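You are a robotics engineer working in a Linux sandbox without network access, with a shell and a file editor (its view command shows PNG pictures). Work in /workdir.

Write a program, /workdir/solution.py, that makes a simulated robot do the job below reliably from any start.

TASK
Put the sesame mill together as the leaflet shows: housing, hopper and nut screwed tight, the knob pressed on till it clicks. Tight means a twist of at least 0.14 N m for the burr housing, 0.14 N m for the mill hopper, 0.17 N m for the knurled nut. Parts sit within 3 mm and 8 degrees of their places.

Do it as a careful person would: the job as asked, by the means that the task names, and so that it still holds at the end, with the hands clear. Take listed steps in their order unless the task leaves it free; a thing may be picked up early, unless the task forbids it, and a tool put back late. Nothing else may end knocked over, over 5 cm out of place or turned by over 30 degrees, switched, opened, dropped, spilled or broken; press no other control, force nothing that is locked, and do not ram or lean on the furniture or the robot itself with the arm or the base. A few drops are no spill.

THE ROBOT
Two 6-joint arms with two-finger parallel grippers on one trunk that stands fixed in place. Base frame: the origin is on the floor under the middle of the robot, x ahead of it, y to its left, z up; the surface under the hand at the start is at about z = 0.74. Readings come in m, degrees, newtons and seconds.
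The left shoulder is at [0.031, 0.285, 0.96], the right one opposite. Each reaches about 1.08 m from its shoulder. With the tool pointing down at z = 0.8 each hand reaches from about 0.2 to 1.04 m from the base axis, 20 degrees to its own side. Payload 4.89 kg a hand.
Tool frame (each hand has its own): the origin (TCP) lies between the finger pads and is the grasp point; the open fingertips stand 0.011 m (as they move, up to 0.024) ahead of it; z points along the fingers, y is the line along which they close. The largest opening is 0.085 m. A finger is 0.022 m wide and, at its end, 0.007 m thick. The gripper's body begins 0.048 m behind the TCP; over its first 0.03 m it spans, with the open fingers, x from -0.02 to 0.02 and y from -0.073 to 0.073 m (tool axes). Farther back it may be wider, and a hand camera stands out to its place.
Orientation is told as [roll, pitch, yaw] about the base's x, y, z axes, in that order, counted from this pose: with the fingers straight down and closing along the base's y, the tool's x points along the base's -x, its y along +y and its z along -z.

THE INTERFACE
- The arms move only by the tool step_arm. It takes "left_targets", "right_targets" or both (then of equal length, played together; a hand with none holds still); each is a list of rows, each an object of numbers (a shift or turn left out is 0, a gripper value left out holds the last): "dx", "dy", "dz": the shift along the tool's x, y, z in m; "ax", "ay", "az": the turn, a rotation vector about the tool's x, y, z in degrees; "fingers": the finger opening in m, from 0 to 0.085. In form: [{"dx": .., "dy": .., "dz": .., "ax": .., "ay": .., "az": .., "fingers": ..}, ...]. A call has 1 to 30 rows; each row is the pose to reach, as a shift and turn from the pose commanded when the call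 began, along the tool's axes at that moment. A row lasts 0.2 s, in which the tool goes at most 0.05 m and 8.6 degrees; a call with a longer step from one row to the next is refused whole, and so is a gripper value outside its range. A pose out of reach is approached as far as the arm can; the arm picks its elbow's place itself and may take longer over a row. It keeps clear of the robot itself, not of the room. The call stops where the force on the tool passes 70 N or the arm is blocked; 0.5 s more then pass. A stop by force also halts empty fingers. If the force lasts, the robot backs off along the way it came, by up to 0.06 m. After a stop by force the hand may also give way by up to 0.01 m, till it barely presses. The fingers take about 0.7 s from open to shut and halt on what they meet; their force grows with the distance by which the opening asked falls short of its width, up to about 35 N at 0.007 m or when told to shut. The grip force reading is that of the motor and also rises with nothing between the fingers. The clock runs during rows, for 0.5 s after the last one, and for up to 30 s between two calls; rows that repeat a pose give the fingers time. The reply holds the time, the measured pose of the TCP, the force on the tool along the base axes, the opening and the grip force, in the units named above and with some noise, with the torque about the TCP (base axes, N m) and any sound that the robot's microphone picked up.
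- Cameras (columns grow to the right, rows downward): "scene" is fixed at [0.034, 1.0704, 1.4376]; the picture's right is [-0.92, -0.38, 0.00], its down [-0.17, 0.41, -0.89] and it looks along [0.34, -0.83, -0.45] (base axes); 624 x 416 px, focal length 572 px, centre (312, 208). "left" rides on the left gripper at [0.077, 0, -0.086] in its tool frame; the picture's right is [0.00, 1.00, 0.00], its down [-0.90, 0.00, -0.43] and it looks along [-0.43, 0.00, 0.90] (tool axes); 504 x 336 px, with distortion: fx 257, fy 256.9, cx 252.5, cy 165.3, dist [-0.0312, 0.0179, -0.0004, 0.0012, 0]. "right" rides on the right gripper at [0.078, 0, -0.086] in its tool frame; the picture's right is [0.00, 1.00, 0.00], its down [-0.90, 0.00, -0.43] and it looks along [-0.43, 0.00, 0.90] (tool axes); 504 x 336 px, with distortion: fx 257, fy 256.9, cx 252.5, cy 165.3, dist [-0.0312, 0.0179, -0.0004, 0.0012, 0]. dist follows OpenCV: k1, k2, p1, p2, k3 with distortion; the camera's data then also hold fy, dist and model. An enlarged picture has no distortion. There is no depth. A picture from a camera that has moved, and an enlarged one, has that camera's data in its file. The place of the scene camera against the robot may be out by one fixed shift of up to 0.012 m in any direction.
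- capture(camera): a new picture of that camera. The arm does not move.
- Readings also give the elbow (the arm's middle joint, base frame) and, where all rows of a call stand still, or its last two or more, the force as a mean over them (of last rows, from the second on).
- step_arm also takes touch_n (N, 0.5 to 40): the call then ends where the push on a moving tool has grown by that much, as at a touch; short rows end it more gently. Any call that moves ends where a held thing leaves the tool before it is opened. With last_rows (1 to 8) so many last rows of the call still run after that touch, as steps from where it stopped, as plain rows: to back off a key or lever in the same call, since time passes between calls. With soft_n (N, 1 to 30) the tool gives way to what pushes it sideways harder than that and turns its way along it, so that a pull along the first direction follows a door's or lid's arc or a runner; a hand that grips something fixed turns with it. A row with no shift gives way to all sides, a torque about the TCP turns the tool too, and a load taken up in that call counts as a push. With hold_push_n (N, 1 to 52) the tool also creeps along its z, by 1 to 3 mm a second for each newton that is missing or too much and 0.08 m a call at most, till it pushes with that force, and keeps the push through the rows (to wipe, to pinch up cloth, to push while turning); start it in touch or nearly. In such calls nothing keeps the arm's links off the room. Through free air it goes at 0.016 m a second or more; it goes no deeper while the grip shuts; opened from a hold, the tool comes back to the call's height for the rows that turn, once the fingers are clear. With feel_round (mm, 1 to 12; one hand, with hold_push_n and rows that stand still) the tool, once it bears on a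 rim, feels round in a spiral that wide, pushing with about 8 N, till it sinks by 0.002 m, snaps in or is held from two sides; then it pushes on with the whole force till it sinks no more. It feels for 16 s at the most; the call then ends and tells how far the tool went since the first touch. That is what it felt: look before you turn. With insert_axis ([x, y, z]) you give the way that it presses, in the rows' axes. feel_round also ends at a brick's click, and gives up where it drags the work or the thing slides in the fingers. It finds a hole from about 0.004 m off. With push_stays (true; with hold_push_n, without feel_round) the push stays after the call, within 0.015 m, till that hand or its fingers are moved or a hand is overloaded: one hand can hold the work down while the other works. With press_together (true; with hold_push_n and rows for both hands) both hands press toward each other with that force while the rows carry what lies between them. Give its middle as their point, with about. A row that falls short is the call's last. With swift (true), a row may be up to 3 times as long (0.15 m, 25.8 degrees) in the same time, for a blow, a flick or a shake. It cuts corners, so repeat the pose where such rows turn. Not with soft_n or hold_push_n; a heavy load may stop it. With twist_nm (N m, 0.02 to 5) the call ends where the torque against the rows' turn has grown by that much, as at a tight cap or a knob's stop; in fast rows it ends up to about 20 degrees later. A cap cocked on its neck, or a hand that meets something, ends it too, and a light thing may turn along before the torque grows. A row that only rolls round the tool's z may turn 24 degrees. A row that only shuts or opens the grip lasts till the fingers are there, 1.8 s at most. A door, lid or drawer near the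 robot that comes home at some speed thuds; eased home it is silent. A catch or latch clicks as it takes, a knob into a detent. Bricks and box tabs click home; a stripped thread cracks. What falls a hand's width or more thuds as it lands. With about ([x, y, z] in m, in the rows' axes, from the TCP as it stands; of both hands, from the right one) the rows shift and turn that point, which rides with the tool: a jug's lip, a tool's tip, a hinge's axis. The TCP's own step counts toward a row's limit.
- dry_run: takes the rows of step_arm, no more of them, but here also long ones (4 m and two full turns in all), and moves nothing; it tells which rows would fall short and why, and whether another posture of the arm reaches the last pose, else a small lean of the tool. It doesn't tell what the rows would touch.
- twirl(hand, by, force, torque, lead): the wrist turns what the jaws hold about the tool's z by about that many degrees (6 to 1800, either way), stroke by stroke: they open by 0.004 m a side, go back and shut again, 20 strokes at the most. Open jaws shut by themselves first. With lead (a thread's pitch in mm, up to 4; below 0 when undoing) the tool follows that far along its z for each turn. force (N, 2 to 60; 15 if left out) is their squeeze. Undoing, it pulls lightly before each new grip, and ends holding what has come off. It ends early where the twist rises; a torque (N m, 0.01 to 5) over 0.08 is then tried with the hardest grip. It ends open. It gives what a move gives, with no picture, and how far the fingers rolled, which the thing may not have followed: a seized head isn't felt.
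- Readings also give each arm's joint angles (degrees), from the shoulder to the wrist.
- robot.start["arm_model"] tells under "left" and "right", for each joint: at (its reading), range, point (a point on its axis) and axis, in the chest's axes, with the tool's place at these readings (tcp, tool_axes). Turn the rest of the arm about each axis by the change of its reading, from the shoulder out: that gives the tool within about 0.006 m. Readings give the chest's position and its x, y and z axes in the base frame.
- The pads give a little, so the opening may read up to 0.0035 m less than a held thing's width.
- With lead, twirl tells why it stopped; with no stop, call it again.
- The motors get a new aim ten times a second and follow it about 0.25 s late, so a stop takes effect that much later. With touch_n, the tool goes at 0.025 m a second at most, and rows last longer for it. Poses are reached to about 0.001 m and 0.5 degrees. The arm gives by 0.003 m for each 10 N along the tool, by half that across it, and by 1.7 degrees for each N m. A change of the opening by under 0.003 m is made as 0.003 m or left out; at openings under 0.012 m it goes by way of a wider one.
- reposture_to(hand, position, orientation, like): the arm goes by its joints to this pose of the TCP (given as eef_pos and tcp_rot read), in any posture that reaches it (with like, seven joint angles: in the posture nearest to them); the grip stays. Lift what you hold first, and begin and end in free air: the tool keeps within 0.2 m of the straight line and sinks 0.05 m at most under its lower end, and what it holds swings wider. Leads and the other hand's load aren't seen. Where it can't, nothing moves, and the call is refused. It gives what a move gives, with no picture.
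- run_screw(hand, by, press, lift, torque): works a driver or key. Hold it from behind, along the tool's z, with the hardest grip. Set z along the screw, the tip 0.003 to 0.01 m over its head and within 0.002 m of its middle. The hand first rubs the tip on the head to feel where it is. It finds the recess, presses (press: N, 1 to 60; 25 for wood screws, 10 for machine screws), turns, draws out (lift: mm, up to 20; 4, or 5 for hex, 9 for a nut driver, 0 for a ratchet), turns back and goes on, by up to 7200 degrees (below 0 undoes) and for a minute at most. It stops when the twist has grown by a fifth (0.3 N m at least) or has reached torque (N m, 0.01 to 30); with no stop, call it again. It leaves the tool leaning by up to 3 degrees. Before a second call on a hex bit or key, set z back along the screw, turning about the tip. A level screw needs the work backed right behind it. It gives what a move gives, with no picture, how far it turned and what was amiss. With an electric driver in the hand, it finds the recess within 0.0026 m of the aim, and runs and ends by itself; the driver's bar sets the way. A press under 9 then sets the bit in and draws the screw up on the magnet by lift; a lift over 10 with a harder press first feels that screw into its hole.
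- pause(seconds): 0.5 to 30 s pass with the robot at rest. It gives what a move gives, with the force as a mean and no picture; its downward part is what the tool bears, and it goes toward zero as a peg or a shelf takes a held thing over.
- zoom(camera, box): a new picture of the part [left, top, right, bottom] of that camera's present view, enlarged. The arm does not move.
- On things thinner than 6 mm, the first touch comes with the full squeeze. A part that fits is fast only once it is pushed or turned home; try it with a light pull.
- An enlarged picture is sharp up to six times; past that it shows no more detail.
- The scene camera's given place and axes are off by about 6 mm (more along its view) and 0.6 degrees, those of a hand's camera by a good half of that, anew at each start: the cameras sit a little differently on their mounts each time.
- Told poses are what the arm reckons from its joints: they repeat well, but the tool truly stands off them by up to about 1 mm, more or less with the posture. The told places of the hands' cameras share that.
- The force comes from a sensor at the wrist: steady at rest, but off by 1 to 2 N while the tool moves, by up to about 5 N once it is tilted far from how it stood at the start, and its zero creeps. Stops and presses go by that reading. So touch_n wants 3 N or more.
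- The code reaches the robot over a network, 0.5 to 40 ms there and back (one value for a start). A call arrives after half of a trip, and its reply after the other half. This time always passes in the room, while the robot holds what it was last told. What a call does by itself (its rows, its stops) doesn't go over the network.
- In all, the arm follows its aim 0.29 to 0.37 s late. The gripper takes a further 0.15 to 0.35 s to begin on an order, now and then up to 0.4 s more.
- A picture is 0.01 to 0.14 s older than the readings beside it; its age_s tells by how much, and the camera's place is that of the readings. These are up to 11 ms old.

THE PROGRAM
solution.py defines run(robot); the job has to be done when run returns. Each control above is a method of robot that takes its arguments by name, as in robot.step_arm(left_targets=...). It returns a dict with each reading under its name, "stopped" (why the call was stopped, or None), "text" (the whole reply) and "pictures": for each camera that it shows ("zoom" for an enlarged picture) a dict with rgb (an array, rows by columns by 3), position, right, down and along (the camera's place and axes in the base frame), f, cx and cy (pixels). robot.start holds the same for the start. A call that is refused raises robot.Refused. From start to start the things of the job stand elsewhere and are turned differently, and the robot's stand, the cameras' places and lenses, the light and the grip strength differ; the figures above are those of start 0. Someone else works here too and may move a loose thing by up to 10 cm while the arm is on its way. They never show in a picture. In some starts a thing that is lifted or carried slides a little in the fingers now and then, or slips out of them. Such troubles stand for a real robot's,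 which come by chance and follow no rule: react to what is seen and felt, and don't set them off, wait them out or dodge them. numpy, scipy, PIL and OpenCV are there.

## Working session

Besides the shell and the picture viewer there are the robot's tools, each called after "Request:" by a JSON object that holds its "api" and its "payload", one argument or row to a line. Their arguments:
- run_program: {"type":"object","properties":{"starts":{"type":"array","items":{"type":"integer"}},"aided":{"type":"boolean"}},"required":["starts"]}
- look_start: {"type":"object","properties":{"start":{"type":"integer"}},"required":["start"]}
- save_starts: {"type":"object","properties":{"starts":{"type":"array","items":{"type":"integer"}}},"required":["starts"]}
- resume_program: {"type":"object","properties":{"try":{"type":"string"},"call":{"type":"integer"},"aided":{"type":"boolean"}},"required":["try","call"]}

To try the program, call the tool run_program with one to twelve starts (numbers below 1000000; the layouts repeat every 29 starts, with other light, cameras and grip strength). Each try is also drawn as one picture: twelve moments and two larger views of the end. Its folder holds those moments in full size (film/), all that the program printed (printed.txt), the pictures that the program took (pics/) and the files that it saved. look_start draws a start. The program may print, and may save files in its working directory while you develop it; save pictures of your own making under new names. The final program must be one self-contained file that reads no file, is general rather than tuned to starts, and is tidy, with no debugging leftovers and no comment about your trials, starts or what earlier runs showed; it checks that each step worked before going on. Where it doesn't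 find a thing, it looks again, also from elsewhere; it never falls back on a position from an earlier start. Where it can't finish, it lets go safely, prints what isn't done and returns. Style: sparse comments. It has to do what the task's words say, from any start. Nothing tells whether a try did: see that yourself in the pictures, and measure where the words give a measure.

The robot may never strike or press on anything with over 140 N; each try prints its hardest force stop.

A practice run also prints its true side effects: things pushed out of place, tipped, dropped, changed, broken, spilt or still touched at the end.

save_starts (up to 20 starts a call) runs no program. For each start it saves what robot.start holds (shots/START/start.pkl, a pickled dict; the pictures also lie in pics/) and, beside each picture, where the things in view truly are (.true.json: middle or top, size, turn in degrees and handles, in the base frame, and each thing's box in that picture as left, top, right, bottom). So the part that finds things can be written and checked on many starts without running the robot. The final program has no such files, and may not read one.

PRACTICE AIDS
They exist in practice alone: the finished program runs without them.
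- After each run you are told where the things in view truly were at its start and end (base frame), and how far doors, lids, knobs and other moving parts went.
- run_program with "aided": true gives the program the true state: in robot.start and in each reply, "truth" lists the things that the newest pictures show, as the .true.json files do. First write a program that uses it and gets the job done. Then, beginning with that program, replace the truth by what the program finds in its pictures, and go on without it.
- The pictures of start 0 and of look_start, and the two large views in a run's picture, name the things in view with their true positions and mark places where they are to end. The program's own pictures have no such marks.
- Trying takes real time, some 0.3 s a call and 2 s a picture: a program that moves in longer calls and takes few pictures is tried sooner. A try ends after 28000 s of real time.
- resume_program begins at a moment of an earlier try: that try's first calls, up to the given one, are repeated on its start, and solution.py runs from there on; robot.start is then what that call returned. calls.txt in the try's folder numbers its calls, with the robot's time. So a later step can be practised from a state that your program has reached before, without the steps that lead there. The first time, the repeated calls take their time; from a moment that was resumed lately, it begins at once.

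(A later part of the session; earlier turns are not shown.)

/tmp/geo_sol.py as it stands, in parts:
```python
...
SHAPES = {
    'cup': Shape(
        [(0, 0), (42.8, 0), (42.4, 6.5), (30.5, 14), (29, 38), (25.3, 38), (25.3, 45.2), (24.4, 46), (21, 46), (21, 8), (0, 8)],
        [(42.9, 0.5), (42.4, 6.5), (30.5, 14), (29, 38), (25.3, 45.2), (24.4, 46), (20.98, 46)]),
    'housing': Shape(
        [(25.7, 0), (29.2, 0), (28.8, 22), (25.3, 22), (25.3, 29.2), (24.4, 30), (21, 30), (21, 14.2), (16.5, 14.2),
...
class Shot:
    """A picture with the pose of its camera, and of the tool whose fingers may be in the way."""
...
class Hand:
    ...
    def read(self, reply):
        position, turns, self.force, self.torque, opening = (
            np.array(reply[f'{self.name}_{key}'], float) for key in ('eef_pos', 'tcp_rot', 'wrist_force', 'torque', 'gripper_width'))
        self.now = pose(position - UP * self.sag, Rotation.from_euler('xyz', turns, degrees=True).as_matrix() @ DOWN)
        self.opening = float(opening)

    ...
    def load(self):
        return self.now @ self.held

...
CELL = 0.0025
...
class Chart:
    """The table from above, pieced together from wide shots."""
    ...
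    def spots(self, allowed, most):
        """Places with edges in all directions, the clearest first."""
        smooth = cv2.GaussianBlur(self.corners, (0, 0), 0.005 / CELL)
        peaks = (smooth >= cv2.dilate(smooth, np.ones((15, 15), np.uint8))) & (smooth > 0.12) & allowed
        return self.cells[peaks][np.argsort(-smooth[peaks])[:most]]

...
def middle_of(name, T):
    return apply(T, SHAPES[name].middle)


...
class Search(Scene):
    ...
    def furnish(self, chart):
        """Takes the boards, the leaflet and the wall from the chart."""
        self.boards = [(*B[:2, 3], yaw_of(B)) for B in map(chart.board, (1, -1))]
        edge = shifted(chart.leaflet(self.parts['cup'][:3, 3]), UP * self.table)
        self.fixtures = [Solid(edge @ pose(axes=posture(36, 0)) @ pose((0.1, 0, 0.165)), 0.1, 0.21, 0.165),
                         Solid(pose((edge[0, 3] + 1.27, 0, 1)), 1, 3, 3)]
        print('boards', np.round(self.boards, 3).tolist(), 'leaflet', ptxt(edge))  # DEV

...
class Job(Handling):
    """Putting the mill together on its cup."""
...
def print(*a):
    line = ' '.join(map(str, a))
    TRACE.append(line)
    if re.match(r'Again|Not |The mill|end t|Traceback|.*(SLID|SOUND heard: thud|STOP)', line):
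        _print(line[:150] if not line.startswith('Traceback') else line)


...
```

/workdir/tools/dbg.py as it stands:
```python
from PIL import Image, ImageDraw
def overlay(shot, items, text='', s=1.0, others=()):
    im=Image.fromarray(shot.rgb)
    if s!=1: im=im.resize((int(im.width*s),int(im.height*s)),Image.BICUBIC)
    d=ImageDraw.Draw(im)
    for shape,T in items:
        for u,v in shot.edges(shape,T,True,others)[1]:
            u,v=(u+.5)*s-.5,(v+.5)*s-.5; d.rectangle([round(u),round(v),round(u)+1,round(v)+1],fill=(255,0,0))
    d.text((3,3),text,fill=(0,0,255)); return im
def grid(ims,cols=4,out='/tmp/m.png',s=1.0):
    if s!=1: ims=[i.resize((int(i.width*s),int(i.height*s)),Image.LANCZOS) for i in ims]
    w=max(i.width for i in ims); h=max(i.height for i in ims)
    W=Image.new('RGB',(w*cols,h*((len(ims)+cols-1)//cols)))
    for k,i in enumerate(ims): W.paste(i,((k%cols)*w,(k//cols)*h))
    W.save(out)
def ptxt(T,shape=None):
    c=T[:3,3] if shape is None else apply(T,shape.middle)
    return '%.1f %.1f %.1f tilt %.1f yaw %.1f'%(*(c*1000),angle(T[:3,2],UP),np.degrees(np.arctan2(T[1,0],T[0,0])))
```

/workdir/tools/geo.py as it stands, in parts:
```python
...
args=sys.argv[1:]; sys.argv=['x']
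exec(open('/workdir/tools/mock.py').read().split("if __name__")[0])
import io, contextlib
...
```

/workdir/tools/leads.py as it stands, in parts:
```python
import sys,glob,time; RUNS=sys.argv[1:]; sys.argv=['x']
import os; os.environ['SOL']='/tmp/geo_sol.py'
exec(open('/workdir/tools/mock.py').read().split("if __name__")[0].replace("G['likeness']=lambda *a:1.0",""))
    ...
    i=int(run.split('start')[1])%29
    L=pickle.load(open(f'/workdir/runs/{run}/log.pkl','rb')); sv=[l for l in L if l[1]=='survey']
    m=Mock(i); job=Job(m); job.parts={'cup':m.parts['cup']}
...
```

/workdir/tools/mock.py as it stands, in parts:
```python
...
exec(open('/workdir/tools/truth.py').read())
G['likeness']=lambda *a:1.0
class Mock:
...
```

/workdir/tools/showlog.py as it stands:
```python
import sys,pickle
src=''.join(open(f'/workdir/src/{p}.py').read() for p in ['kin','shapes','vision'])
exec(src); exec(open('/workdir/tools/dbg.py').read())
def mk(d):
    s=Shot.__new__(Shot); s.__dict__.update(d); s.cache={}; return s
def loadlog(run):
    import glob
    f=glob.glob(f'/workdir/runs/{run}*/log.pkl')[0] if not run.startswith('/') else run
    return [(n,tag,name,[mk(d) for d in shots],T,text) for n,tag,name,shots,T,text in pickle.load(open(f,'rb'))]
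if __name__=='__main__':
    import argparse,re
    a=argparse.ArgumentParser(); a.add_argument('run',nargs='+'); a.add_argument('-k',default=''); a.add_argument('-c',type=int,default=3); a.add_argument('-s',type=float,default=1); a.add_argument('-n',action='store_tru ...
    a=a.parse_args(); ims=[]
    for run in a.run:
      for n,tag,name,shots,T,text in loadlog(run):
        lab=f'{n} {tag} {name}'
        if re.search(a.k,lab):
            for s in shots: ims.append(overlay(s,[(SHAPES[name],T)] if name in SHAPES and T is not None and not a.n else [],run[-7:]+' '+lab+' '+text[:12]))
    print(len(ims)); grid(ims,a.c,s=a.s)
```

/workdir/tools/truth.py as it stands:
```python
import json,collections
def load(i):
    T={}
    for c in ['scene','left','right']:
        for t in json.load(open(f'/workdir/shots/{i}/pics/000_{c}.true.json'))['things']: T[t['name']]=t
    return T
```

```bash
cd /workdir && python - <<'EOF'
import sys; sys.argv=['x']
exec(open('/workdir/tools/showlog.py').read().split("if __name__")[0])
ims=[]
for run,nm,lo,hi in (('037_start41','ring',150,260),('037_start45','sleeve',0,215),('037_start48','housing',0,120)):
    for n,tag,name,shots,T,text in loadlog(run):
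        if name==nm and lo<=n<=hi and tag in('locate','glance','held'):
            ims+=[overlay(s,[(SHAPES[name],T)],f'{run[-2:]} {n} {tag} {text[:16]}') for s in shots]
print(len(ims)); grid(ims[:24],4,s=0.7)
EOF
```

```text
31
```

View /tmp/m.png

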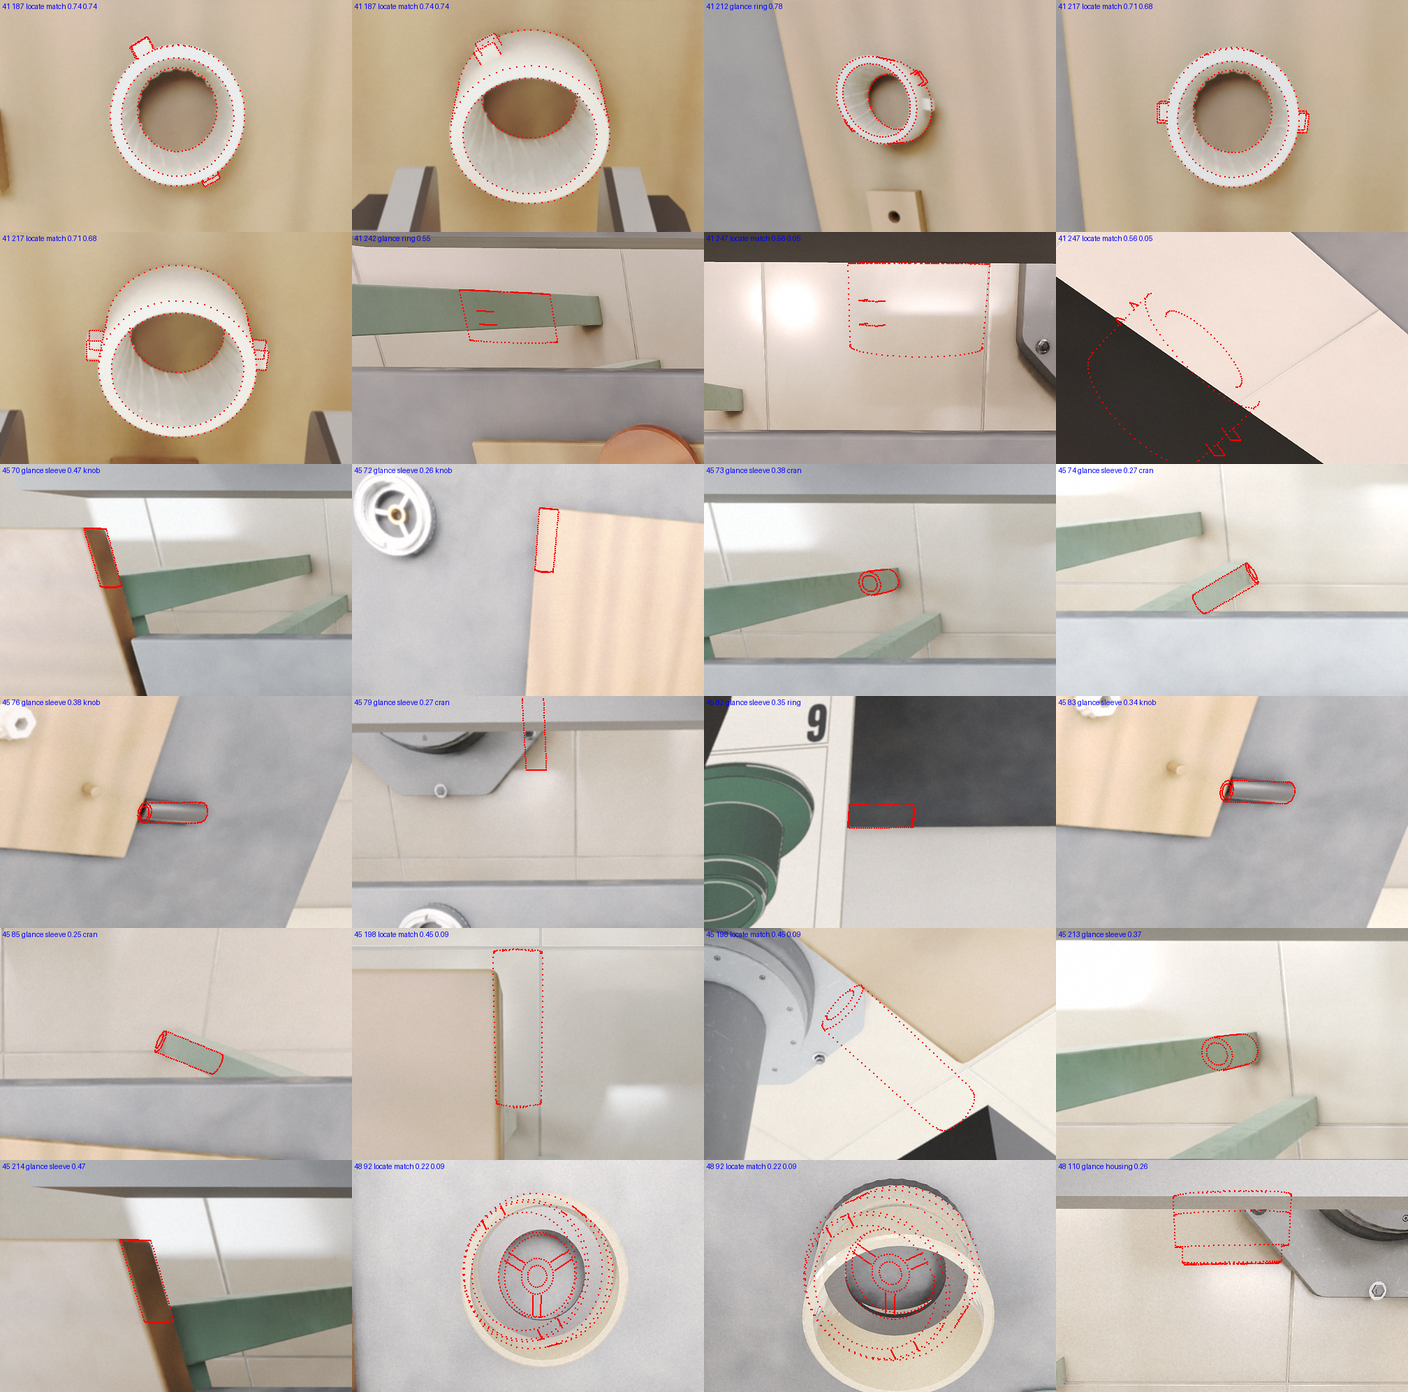

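```bash
cd /workdir && cat > tools/chart.py <<'EOF'
"""draws the chart of a survey: python tools/chart.py RUN:index ..."""
import sys,glob,time,os; RUNS=sys.argv[1:]; sys.argv=['x']
os.environ['SOL']='/tmp/geo_sol.py'
exec(open('/workdir/tools/mock.py').read().split("if __name__")[0].replace("G['likeness']=lambda *a:1.0",""))
def mk(d):
    s=Shot.__new__(Shot); s.__dict__.update(d); s.cache={}; return s
from PIL import Image
ims=[]
for run in RUNS:
    run,k=run.split(':'); i=int(run.split('start')[1])%29
    L=pickle.load(open(f'/workdir/runs/{run}/log.pkl','rb')); sv=[l for l in L if l[1]=='survey']
    m=Mock(i); job=Job(m); job.parts={'cup':m.parts['cup']}
    chart=Chart([mk(d) for d in sv[int(k)][3]],0.74); job.furnish(Chart([mk(d) for d in sv[1][3]],0.74))
    t=chart.tones; rgb=np.exp(np.dstack([t[...,0]+t[...,1],t[...,0],t[...,0]+t[...,2]]))*130
    im=np.uint8(np.clip(rgb,0,255)).copy()
    px=lambda p:(int((p[1]+0.72)/CELL),int((p[0]-0.12)/CELL))
    for n,sp in enumerate(chart.spots(job.searchable(chart) if hasattr(job,'searchable') else np.ones(t.shape[:2],bool),48)): cv2.circle(im,px(sp),5,(255,0,0),1)
    for name,T in m.parts.items(): cv2.circle(im,px(middle_of(name,T)),1,(0,0,255),-1)
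    if hasattr(job,'searchable'):
        e=np.uint8(job.searchable(chart)); im[(e-cv2.erode(e,np.ones((3,3),np.uint8)))>0]=(0,200,0)
    ims.append(im[::-1,::-1])
while len(ims)%3: ims.append(ims[0]*0)
Image.fromarray(np.vstack([np.hstack(ims[k:k+3]) for k in range(0,len(ims),3)])).save('/tmp/m.png')
EOF
python tools/chart.py 037_start48:1 037_start48:2 037_start45:1 037_start41:3 037_start46:1 037_start37:1 >/dev/null; sed -n 1,40p runs/037_start48/trace.txt | cut -c1-140 | grep glance
```

```text
[14] glance cup (518.4 40.7 733.4 t0.5>73 y0.1) cup 0.65
[60] glance cone (515.6 300.5 749.7 t0.3>-150 y0.0) cone 0.65 crank 0.36 knob 0.29
[62] glance nut (468.2 -295.5 749.9 t1.8>100 y-0.1) nut 0.71 knob 0.55 shaft 0.38
[64] glance ring (413.6 198.8 748.8 t26.2>-90 y-90.0) ring 0.68 hopper 0.26 sleeve 0.22
[65] glance crank (552.5 -192.9 757.5 t2.8>118 y-97.8) crank 0.81 cone 0.48 knob 0.29
[67] glance lid (388.4 -240.9 749.6 t2.2>-129 y-90.1) lid 0.85 sleeve 0.43 knob 0.39
[69] glance ring (1103.5 143.0 740.2 t2.5>-55 y0.0) ring 0.37 cone 0.29 sleeve 0.24
[70] glance knob (322.6 -153.7 760.6 t83.0>-18 y-14.7) knob 0.68 ring 0.27 sleeve 0.23
[71] glance ring (1104.5 52.3 741.8 t5.4>-88 y0.1) ring 0.37 cone 0.30 housing 0.29
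[73] glance sleeve (573.8 284.1 746.4 t0.1>86 y-0.0) sleeve 0.69 knob 0.43 cone 0.33
[75] glance shaft (338.5 278.2 750.2 t1.4>-116 y-0.0) shaft 0.59 housing 0.53 hopper 0.46
[76] glance hopper (335.2 277.2 742.6 t2.7>62 y-0.0) hopper 0.46 lid 0.38 sleeve 0.27
[78] glance ring (1103.5 143.0 741.1 t2.5>-58 y0.0) ring 0.36 cone 0.29 crank 0.23
[79] glance hopper (414.0 -28.3 741.1 t0.4>-132 y0.0) hopper 0.67 housing 0.42 lid 0.38
[81] glance sleeve (172.8 -492.8 747.3 t87.4>1 y0.4) sleeve 0.26 ring 0.24 crank 0.22
[82] glance ring (1099.8 49.2 744.6 t8.9>45 y59.9) ring 0.32 cone 0.29 housing 0.29
[84] glance sleeve (197.0 226.8 750.6 t89.7>90 y90.0) sleeve 0.23 hopper 0.23 ring 0.17
[85] glance knob (220.0 -510.8 752.0 t90.4>-175 y-51.1) knob 0.27 sleeve 0.27 ring 0.25
[86] glance knob (217.2 -482.2 753.3 t90.2>-175 y-63.6) knob 0.24 ring 0.21 crank 0.21
[87] glance sleeve (266.4 -526.4 750.1 t92.6>-178 y0.3) sleeve 0.32 crank 0.30 cone 0.27
[110] glance housing (160.4 -255.0 767.9 t91.0>1 y-179.3) housing 0.26
[111] glance housing (176.5 -178.6 768.0 t88.3>-0 y-0.4) housing 0.43
[112] glance housing (166.8 -480.6 771.3 t94.3>0 y180.0) housing 0.41
[113] glance housing (261.5 -318.4 768.7 t89.0>-14 y-14.8) housing 0.17
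[114] glance housing (240.8 -417.2 767.3 t90.3>-175 y7.2) housing 0.41
[116] glance housing (297.1 340.3 773.3 t95.3>180 y-0.2) housing 0.26
[117] glance housing (297.7 -496.3 772.0 t93.2>179 y-0.4) housing 0.27
[119] glance housing (1086.9 50.8 746.2 t12.8>-1 y-0.0) housing 0.25
[121] glance housing (413.3 -30.4 773.9 t178.2>-97 y-180.0) housing 0.37
[122] glance housing (600.9 178.3 771.7 t99.0>91 y-89.1) housing 0.40
[145] glance housing (206.6 -175.9 771.8 t91.6>-180 y-0.4) housing 0.38
[146] glance housing (167.0 -481.4 770.9 t94.3>0 y179.8) housing 0.42
```

View /tmp/m.png

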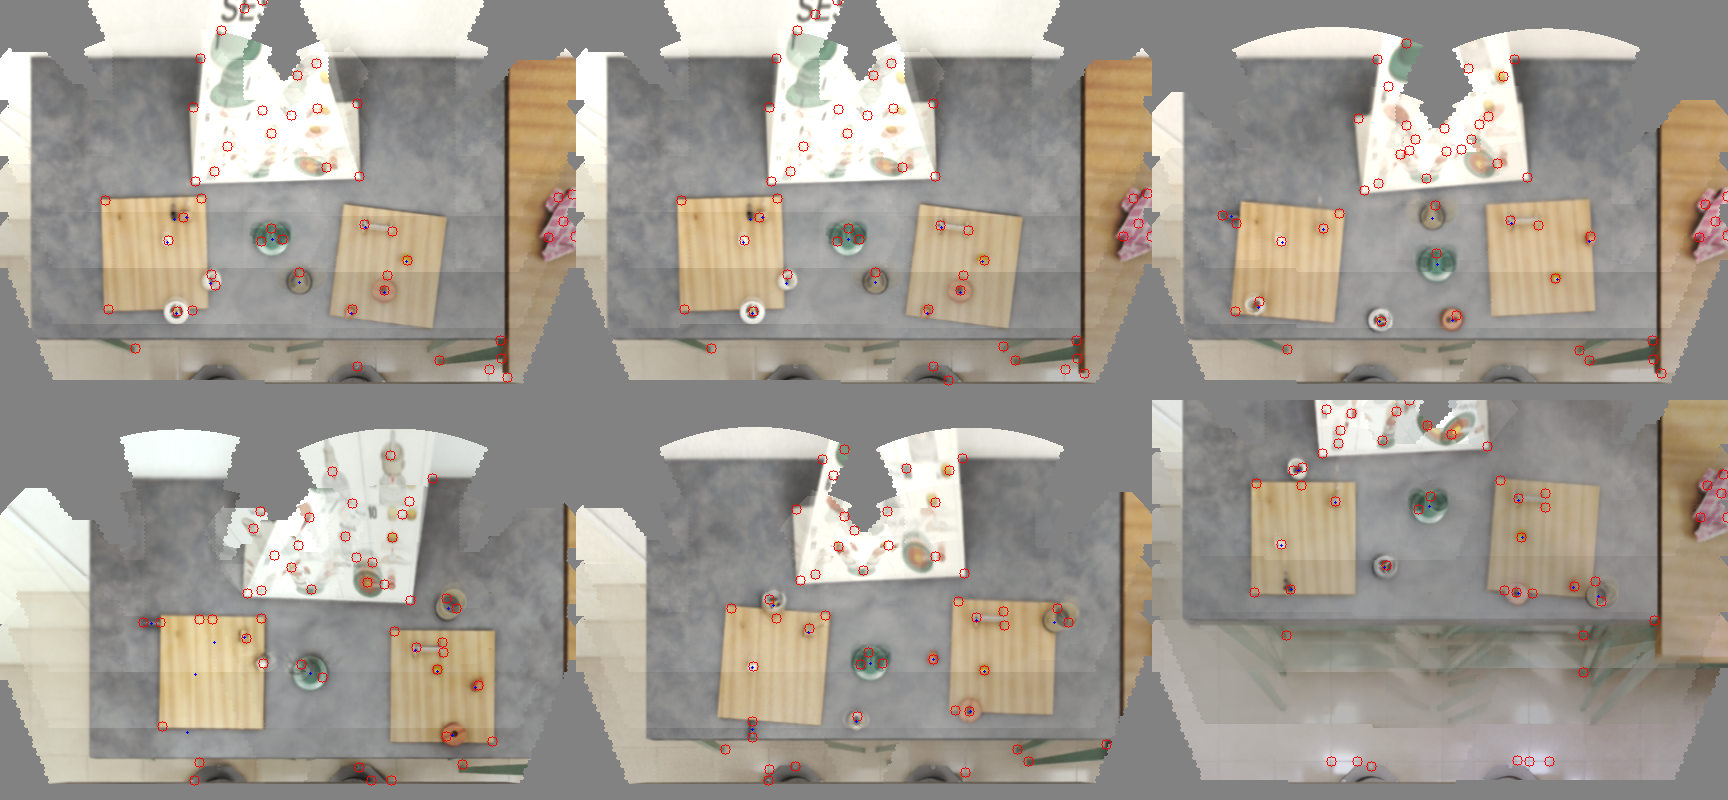

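```bash
cd /workdir && cut -c1-200 runs/037_start46/trace.txt | grep -v "calibrate cup\|stroke\|snapshot\|glance" | sed -n '1,3p;19,60p'; echo; cut -c1-200 runs/037_start50/trace.txt | grep -v "calibrate cup\|stroke\|glance" | awk '/pre_sleeve/,/pre_crank/'; echo;  cut -c1-200 runs/037_start37/trace.txt | awk '/pre_crank/,/pre_nut/'
```

```text
calibrate left 6 [  0.26   3.49   0.39   4.15  -1.33  -2.41 461.05 -16.56 785.84] 0.183
calibrate right 6 [  0.83  -1.5    2.71   2.01  12.32   2.6  461.1  -17.57 786.07] 0.199
boards [[0.455, 0.225, -4.5], [0.478, -0.348, -1.5]] leaflet (670.0 -45.0 739.8 t0.0>0 y3.0)
[154] lowered cone left 8.0 palm 7.9 False [ 0.8  0.  -0.2]
[157] check cone (462.1 -19.3 793.4 t0.2>173 y-29.8) match 0.59 up 0.6
[161] locate ring (316.9 18.5 740.9 t0.0>-156 y-179.1) match 0.76 0.78 free (317.2 18.6 740.8 t0.7>-165 y-150.0)
[168] gripped ring 0.0 merit 18.0 (317.2 18.4 781.0 t0.2>-179 y1.1)
Again: the ring was not gripped.
[174] locate ring (312.1 8.2 761.0 t90.6>-0 y90.2) match 0.02 0.03 free (312.1 8.1 761.1 t90.6>-0 y180.0)
Again: the ring is not where it was.
[193] locate ring (371.4 -30.3 740.1 t0.0>158 y-165.1) match 0.71 0.73 free (371.7 -30.4 740.0 t0.8>160 y-120.3)
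[200] gripped ring 0.0408 merit 18.0 (371.8 -29.6 781.1 t0.1>135 y-0.0)
[203] mill housing (462.0 -20.0 778.1 t0.1>-81 y-87.4) match 0.76
[204] held ring (474.9 37.2 904.8 t0.5>56 y-88.2) kept match 0.49 (-0.4 -0.7 -41.0 t0.1>-46 y-165.1) -> (-0.5 -0.4 -41.0 t0.1>-94 y-165.6)
[208] lowered ring left 6.5 palm 6.8 False [ 0.3 -0.5  0.2]
[211] check ring (462.0 -20.2 792.2 t0.3>-57 y-87.1) match 0.61 up -0.0
[216] locate sleeve (317.9 279.2 748.1 t88.8>177 y179.2) match 0.71 0.48 free (317.9 279.2 748.1 t88.8>177 y179.2)
stand up 15.24293616057401 (297.9 280.1 776.3 t10.0>-3 y-2.7) (371.4 296.1 756.3 t90.0>-135 y-45.0) (356.7 281.5 784.1 t8.8>45 y45.0)
[223] gripped sleeve 0.0 merit 15.6 (299.0 280.1 779.5 t9.8>-4 y-2.9)
Again: the sleeve was not gripped.
[229] locate sleeve (318.2 277.5 749.4 t90.0>177 y-87.1) match 0.69 0.65 free (318.2 277.5 749.4 t90.0>177 y-87.1)
stand up 3.1828193671049334 (298.1 278.6 777.1 t10.0>-3 y-3.0) (371.6 294.6 756.3 t90.0>-135 y-45.0) (357.4 280.4 784.0 t10.0>45 y45.0)
[236] gripped sleeve 0.0 merit 3.6 (298.9 279.0 779.7 t9.5>-1 y-3.1)
Again: the sleeve was not gripped.
[242] locate sleeve (318.2 279.2 749.3 t89.7>177 y-178.8) match 0.65 0.65 free (318.2 279.2 749.3 t89.7>177 y-178.8)
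Again: the sleeve cannot be reached.
[261] locate sleeve (318.5 279.3 748.9 t90.4>177 y-8.4) match 0.64 0.68 free (318.5 279.3 748.9 t90.4>177 y-8.4)
Again: the sleeve cannot be reached.
[265] locate sleeve (318.4 281.0 749.2 t89.4>180 y179.0) match 0.70 0.42 free (318.4 281.0 749.2 t89.4>180 y179.0)
Again: the sleeve cannot be reached.
[269] locate sleeve (318.3 279.2 749.0 t90.0>177 y-118.9) match 0.70 0.69 free (318.3 279.2 749.0 t90.0>177 y-118.9)
Again: the sleeve cannot be reached.
[288] locate sleeve (318.5 279.3 749.5 t90.0>177 y-99.3) match 0.69 0.68 free (318.5 279.3 749.5 t90.0>177 y-99.3)
Again: the sleeve cannot be reached.
[292] locate sleeve (318.3 279.1 749.5 t89.9>177 y-140.8) match 0.66 0.63 free (318.3 279.1 749.5 t89.9>177 y-140.8)
Not finished: the sleeve cannot be reached. Not done: sleeve, hopper, lid, crank, nut, knob.
end t=520 calls=293

[179] snapshot pre_sleeve t=317
[183] locate sleeve (325.2 340.9 749.1 t0.0>168 y-0.0) match 0.84 0.77 free (325.3 340.9 749.1 t0.1>152 y-0.0)
[190] gripped sleeve 0.0149 merit 14.5 (326.1 341.0 797.6 t0.1>-90 y-0.3)
[193] mill housing (457.0 -84.9 778.0 t0.0>-4 y5.2) match 0.70
[194] shaft tip (456.9 -84.9 779.1 t0.0>-25 y27.7) match 0.59
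[195] held sleeve (518.5 -85.8 900.5 t3.5>172 y-0.1) SLID match 0.67 (-0.9 -0.2 -48.5 t0.1>90 y0.3) -> (4.9 0.1 -52.3 t3.6>175 y0.2)
[199] lowered sleeve left 65.2 palm -30.1 True [0.1 0.4 0.1]
[202] mill housing (457.1 -84.8 778.1 t0.0>-9 y5.2) match 0.71
[203] shaft tip (457.0 -84.9 779.0 t0.0>-92 y26.7) match 0.63
[204] held sleeve (519.6 -85.0 905.4 t3.7>172 y-0.0) kept match 0.67 (4.9 0.1 -52.3 t3.6>175 y0.2) -> (4.9 0.1 -52.2 t3.6>175 y0.2)
[208] lowered sleeve left 63.9 palm -30.0 True [-0.8 -0.3  1.2]
[211] mill housing (457.2 -84.9 778.0 t0.0>-2 y5.2) match 0.72
[212] shaft tip (457.1 -85.0 779.0 t0.0>97 y23.4) match 0.63
[213] held sleeve (520.2 -85.3 905.9 t4.1>171 y0.1) SLID match 0.66 (4.9 0.1 -52.2 t3.6>175 y0.2) -> (5.8 0.1 -51.2 t4.2>177 y0.2)
[217] lowered sleeve left 64.8 palm -29.1 True [-0.7 -0.1  1. ]
[220] held sleeve (325.7 340.7 766.8 t0.4>97 y-0.3) kept match 0.70 (5.8 0.1 -51.2 t4.2>177 y0.2) -> (5.8 0.1 -51.2 t4.2>176 y-0.2)
Again: the sleeve does not go into its place.
[228] locate sleeve (318.9 340.8 749.7 t0.0>135 y0.0) match 0.86 0.81 free (319.1 340.7 749.7 t0.3>143 y0.0)
stand up 17.977317082510332 (331.0 340.8 801.0 t30.0>0 y0.0) (378.9 340.8 748.8 t0.0>-89 y0.0) (391.0 340.8 800.2 t30.0>0 y0.0)
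[235] gripped sleeve 0.0149 merit 18.0 (330.8 339.8 800.3 t30.2>0 y-0.2)
[238] held sleeve (386.7 340.4 768.1 t9.9>-172 y1.9) SLID match 0.81 (15.2 1.2 -49.7 t30.2>-179 y0.1) -> (22.3 1.8 -45.9 t40.0>-177 y2.3)
[246] locate sleeve (370.9 338.9 748.9 t0.0>138 y0.0) match 0.85 0.79 free (371.0 338.9 749.0 t0.2>135 y0.0)
[253] gripped sleeve 0.0149 merit 15.8 (371.2 339.2 798.1 t0.4>117 y0.0)
[256] mill housing (457.2 -84.7 778.0 t0.0>-8 y5.2) match 0.73
[257] shaft tip (457.1 -84.9 779.0 t0.0>-71 y29.4) match 0.53
[258] held sleeve (513.0 -84.8 906.2 t0.0>-83 y-0.0) kept match 0.59 (-0.5 0.1 -49.2 t0.4>-63 y0.0) -> (-0.5 0.5 -49.2 t0.4>-64 y-0.0)
[262] lowered sleeve left 0.7 palm -26.8 True [ 0.1 -0.4  0.8]
[264] snapshot pre_hopper t=435
[269] locate hopper (283.1 -308.1 749.1 t0.0>-179 y0.1) match 0.61 0.70 free (283.2 -308.1 749.1 t0.3>-176 y0.1)
stand up 17.958774287397397 (292.4 -305.6 801.3 t30.0>15 y15.1) (335.0 -278.1 748.8 t0.0>2 y0.0) (344.3 -275.6 801.0 t30.0>15 y15.0)
[276] gripped hopper 0.0578 merit 18.0 (292.2 -305.2 801.8 t30.1>15 y15.2)
[279] held hopper (336.4 -277.0 766.0 t1.3>-152 y0.3) SLID match 0.70 (18.1 -0.4 -50.4 t30.1>-180 y-17.4) -> (21.4 0.0 -51.8 t31.3>-179 y-17.3)
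[287] locate hopper (334.3 -277.2 749.0 t0.0>-158 y0.1) match 0.64 0.69 free (334.4 -277.2 749.0 t0.2>-156 y0.1)
[294] gripped hopper 0.0581 merit 15.5 (334.4 -277.4 798.9 t0.3>-180 y0.2)
[297] mill housing (457.6 -85.1 778.0 t0.0>161 y5.2) match 0.62
[298] held hopper (438.2 -30.1 905.0 t0.2>-166 y109.7) kept match 0.66 (-0.4 0.2 -49.9 t0.3>-0 y-0.1) -> (-0.4 -0.2 -49.9 t0.3>-2 y-0.1)
[302] lowered hopper left 5.0 palm -10.3 True [-0.7 -1.8  1.2]
[302] snapshot hopper_on t=500
[324] snapshot pre_lid t=543
[328] locate lid (273.8 -411.3 745.8 t14.9>-176 y-91.4) match 0.87 0.82 free (273.8 -411.3 745.8 t14.9>-176 y-91.4)
stand up 14.204480665983713 (275.3 -412.1 778.0 t15.3>-7 y-1.0) (401.6 -411.4 748.8 t0.0>133 y-0.0) (401.6 -401.8 779.5 t30.0>90 y90.0)
[335] gripped lid 0.0571 merit 14.6 (275.9 -412.0 778.9 t15.5>-8 y-1.0)
[338] held lid (401.5 -411.5 768.2 t0.2>-121 y-0.6) kept match 0.72 (6.8 -0.3 -32.4 t30.2>180 y-90.0) -> (6.7 -0.3 -32.5 t30.3>179 y-90.7)
[346] locate lid (401.6 -412.1 749.2 t0.0>-140 y-179.9) match 0.86 0.68 free (401.6 -412.0 749.2 t0.3>-118 y-179.9)
[353] gripped lid 0.0581 merit 16.2 (401.3 -412.6 777.4 t0.5>-22 y15.2)
[356] mill hopper (457.4 -84.7 800.4 t0.0>-155 y0.0) match 0.67
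[357] shaft tip (457.3 -84.7 779.1 t0.0>99 y28.6) match 0.50
[358] held lid (516.9 -85.5 904.9 t0.2>70 y165.1) kept match 0.77 (0.6 0.3 -28.2 t0.5>143 y164.9) -> (0.5 -0.3 -28.2 t0.5>150 y165.1)
[362] lowered lid left 0.4 palm -31.7 True [-0.9 -1.8  1.8]
[364] snapshot pre_crank t=610

[340] snapshot pre_crank t=615
[344] locate crank (869.5 -196.4 759.7 t0.0>-180 y-94.4) match 0.73 0.72 free (869.7 -196.5 759.8 t1.3>177 y-94.5)
[351] gripped crank 0.0189 merit 14.3 (870.2 -196.2 786.6 t0.3>157 y-94.8)
[352] STOP 0.0269 0.0 stopped in row 3 (right hand): the held thing left the tool; the commanded pose is now the measured one
Again: the crank slipped out.
[376] glance crank (869.6 -191.4 757.4 t3.2>14 y-92.1) crank 0.59
[381] locate crank (869.8 -190.7 760.0 t0.0>159 y-94.9) match 0.72 0.72 free (870.0 -190.8 759.9 t0.9>139 y-161.9)
[388] gripped crank 0.0189 merit 14.7 (870.3 -190.2 786.1 t0.2>-5 y-94.8)
[390] STOP 0.0269 0.0 stopped in row 4 (right hand): the held thing left the tool; the commanded pose is now the measured one
Again: the crank slipped out.
[414] glance crank (861.2 -149.5 750.0 t10.7>88 y-81.4) crank 0.72
[419] locate crank (860.7 -149.1 751.8 t10.6>88 y-81.3) match 0.76 0.69 free (860.7 -149.1 751.8 t10.6>88 y-81.3)
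[426] gripped crank 0.0189 merit 18.0 (860.9 -143.9 778.2 t10.7>88 y-81.5)
[430] mill lid (809.0 28.0 843.7 t0.0>-32 y-150.1) match 0.72
[431] shaft tip (808.2 27.5 779.2 t0.0>99 y-44.2) match 0.46
[432] held crank (758.1 54.8 905.3 t0.1>32 y151.2) kept match 0.70 (0.2 -0.1 -26.9 t0.1>-23 y0.2) -> (0.0 0.1 -27.1 t0.0>-32 y-0.2)
[436] lowered crank left 1.1 palm -50.3 True [ 0.1 -0.3  0.6]
[439] snapshot pre_nut t=818
```

```bash
cd /workdir && python - <<'EOF'
import sys; sys.argv=['x']
exec(open('/workdir/tools/showlog.py').read().split("if __name__")[0])
ims=[]
for run,nm,lo,hi in (('037_start46','sleeve',0,230),('037_start50','sleeve',190,260)):
    for n,tag,name,shots,T,text in loadlog(run):
        if name==nm and lo<=n<=hi and tag in('locate','held') and n not in (204,213,228,246):
            ims+=[overlay(s,[(SHAPES[name],T)],f'{run[-2:]} {n} {tag} {text[:16]}') for s in shots]
print(len(ims)); grid(ims[:9],3,s=1)
EOF
cut -c1-200 runs/037_start50/trace.txt | grep -v "calibrate cup\|stroke\|glance" | awk '/pre_crank/,/end t/' | head -40
```

```text
8
[364] snapshot pre_crank t=610
[368] locate crank (501.6 -269.9 758.8 t0.0>-148 y-84.5) match 0.75 0.75 free (501.9 -269.9 759.0 t2.2>-168 y-84.6)
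[375] gripped crank 0.0188 merit 14.3 (501.9 -269.5 785.1 t0.4>-175 y-84.8)
[379] mill lid (457.5 -84.6 843.5 t0.0>-113 y165.0) match 0.84
[380] shaft tip (458.0 -84.8 779.0 t0.0>-157 y28.3) match 0.48
[381] held crank (459.4 -26.2 903.8 t0.7>-168 y88.1) kept match 0.78 (0.4 -0.5 -26.3 t0.4>90 y0.3) -> (0.3 -0.2 -26.4 t0.4>97 y-0.1)
[385] lowered crank left -0.1 palm -49.6 True [-0.9 -1.   1.2]
[388] snapshot pre_nut t=651
[392] locate nut (411.5 -347.9 749.0 t0.0>-180 y-0.0) match 0.83 0.70 free (412.0 -348.0 748.8 t1.9>173 y-0.0)
[399] gripped nut 0.0241 merit 16.8 (411.3 -347.6 776.6 t0.5>158 y-0.1)
[402] mill lid (457.8 -84.3 843.5 t0.0>-178 y165.0) match 0.72
[403] shaft tip (457.5 -82.2 779.0 t0.0>-35 y2.4) match 0.43
[404] crank crank (457.6 -82.9 863.1 t7.0>93 y92.6) match 0.53
[405] held nut (451.4 -26.1 903.6 t0.8>99 y95.0) kept match 0.68 (-0.0 -0.2 -27.6 t0.5>-22 y0.1) -> (-0.0 -0.2 -27.7 t0.5>-25 y-0.0)
[409] lowered nut left 6.3 palm -62.7 True [-0.4  0.   1.7]
[409] snapshot nut_on t=683
[495] twists [0.12 0.12 0.12 0.22 0.33 0.28 0.13 0.16 0.14]
[500] snapshot pre_knob t=849
[505] locate knob (428.6 -228.7 760.6 t86.9>-5 y0.9) match 0.66 0.60 free (428.6 -228.7 760.6 t86.9>-5 y0.9)
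stand up 13.356580290278 (455.0 -231.0 786.2 t28.9>-5 y175.0) (417.5 -245.0 748.8 t0.0>-82 y90.3) (417.5 -269.1 776.7 t58.0>-90 y-90.0)
Again: the right arm finds no clear way.
[509] locate knob (428.7 -228.8 760.0 t86.4>-5 y0.3) match 0.63 0.63 free (428.7 -228.8 760.0 t86.4>-5 y0.3)
stand up 13.011824904306888 (457.4 -231.2 776.0 t36.4>-5 y175.3) (417.7 -245.1 748.8 t0.0>85 y90.3) (417.7 -259.2 778.5 t50.0>-90 y-90.0)
Again: the right arm finds no clear way.
[513] locate knob (428.6 -228.7 760.4 t87.0>-5 y0.8) match 0.67 0.59 free (428.6 -228.7 760.4 t87.0>-5 y0.8)
stand up 1.223727488056661 (455.1 -231.0 785.9 t29.0>-5 y175.2) (417.5 -245.0 748.8 t0.0>-103 y90.3) (417.5 -269.1 776.7 t58.0>-90 y-90.0)
Again: the right arm finds no clear way.
[532] locate knob (428.6 -228.8 760.4 t87.0>-5 y1.1) match 0.67 0.59 free (428.6 -228.8 760.4 t87.0>-5 y1.1)
stand up 1.0131189311510225 (457.4 -231.3 776.0 t37.0>-5 y175.2) (417.5 -245.1 748.8 t0.0>-98 y90.3) (417.5 -259.3 778.5 t50.0>-90 y-90.0)
Again: the right arm finds no clear way.
[536] locate knob (428.8 -228.9 759.5 t86.4>-5 y0.2) match 0.66 0.62 free (428.8 -228.9 759.5 t86.4>-5 y0.2)
stand up 17.427952842989047 (446.0 -230.4 779.3 t0.0>-172 y-4.9) (410.3 -232.3 758.6 t83.0>-60 y-57.4) (418.4 -246.2 779.4 t3.4>120 y-60.0)
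[543] gripped knob 0.0238 merit 18.0 (446.2 -230.2 779.1 t0.2>-5 y-4.6)
[546] held knob (410.4 -232.7 778.4 t80.7>-60 y-58.2) SLID match 0.71 (-17.3 -0.1 -19.7 t86.2>-0 y4.6) -> (-17.2 -0.1 -19.8 t83.6>-1 y2.4)
[554] locate knob (410.1 -232.8 757.7 t79.5>-61 y-90.6) match 0.69 0.64 free (410.1 -232.8 757.7 t79.5>-61 y-90.6)
stand up 17.04733166782242 (424.2 -258.0 775.8 t44.5>-61 y-60.8) (417.3 -245.7 748.8 t0.0>110 y-66.0) (411.0 -234.8 780.5 t35.0>120 y-60.0)
[561] gripped knob 0.0238 merit 18.0 (424.0 -257.9 775.7 t44.6>-61 y-60.9)
[564] held knob (416.8 -245.9 768.8 t0.1>169 y-66.6) kept match 0.71 (-7.7 0.0 -33.0 t34.9>0 y-7.3) -> (-7.8 -0.2 -32.9 t34.9>-0 y-7.6)
[572] locate knob (416.7 -245.5 748.7 t0.0>-155 y-0.0) match 0.77 0.69 free (417.0 -245.4 748.5 t0.9>-168 y-0.0)
[579] gripped knob 0.0241 merit 18.0 (416.3 -244.7 784.1 t0.3>135 y0.0)
```

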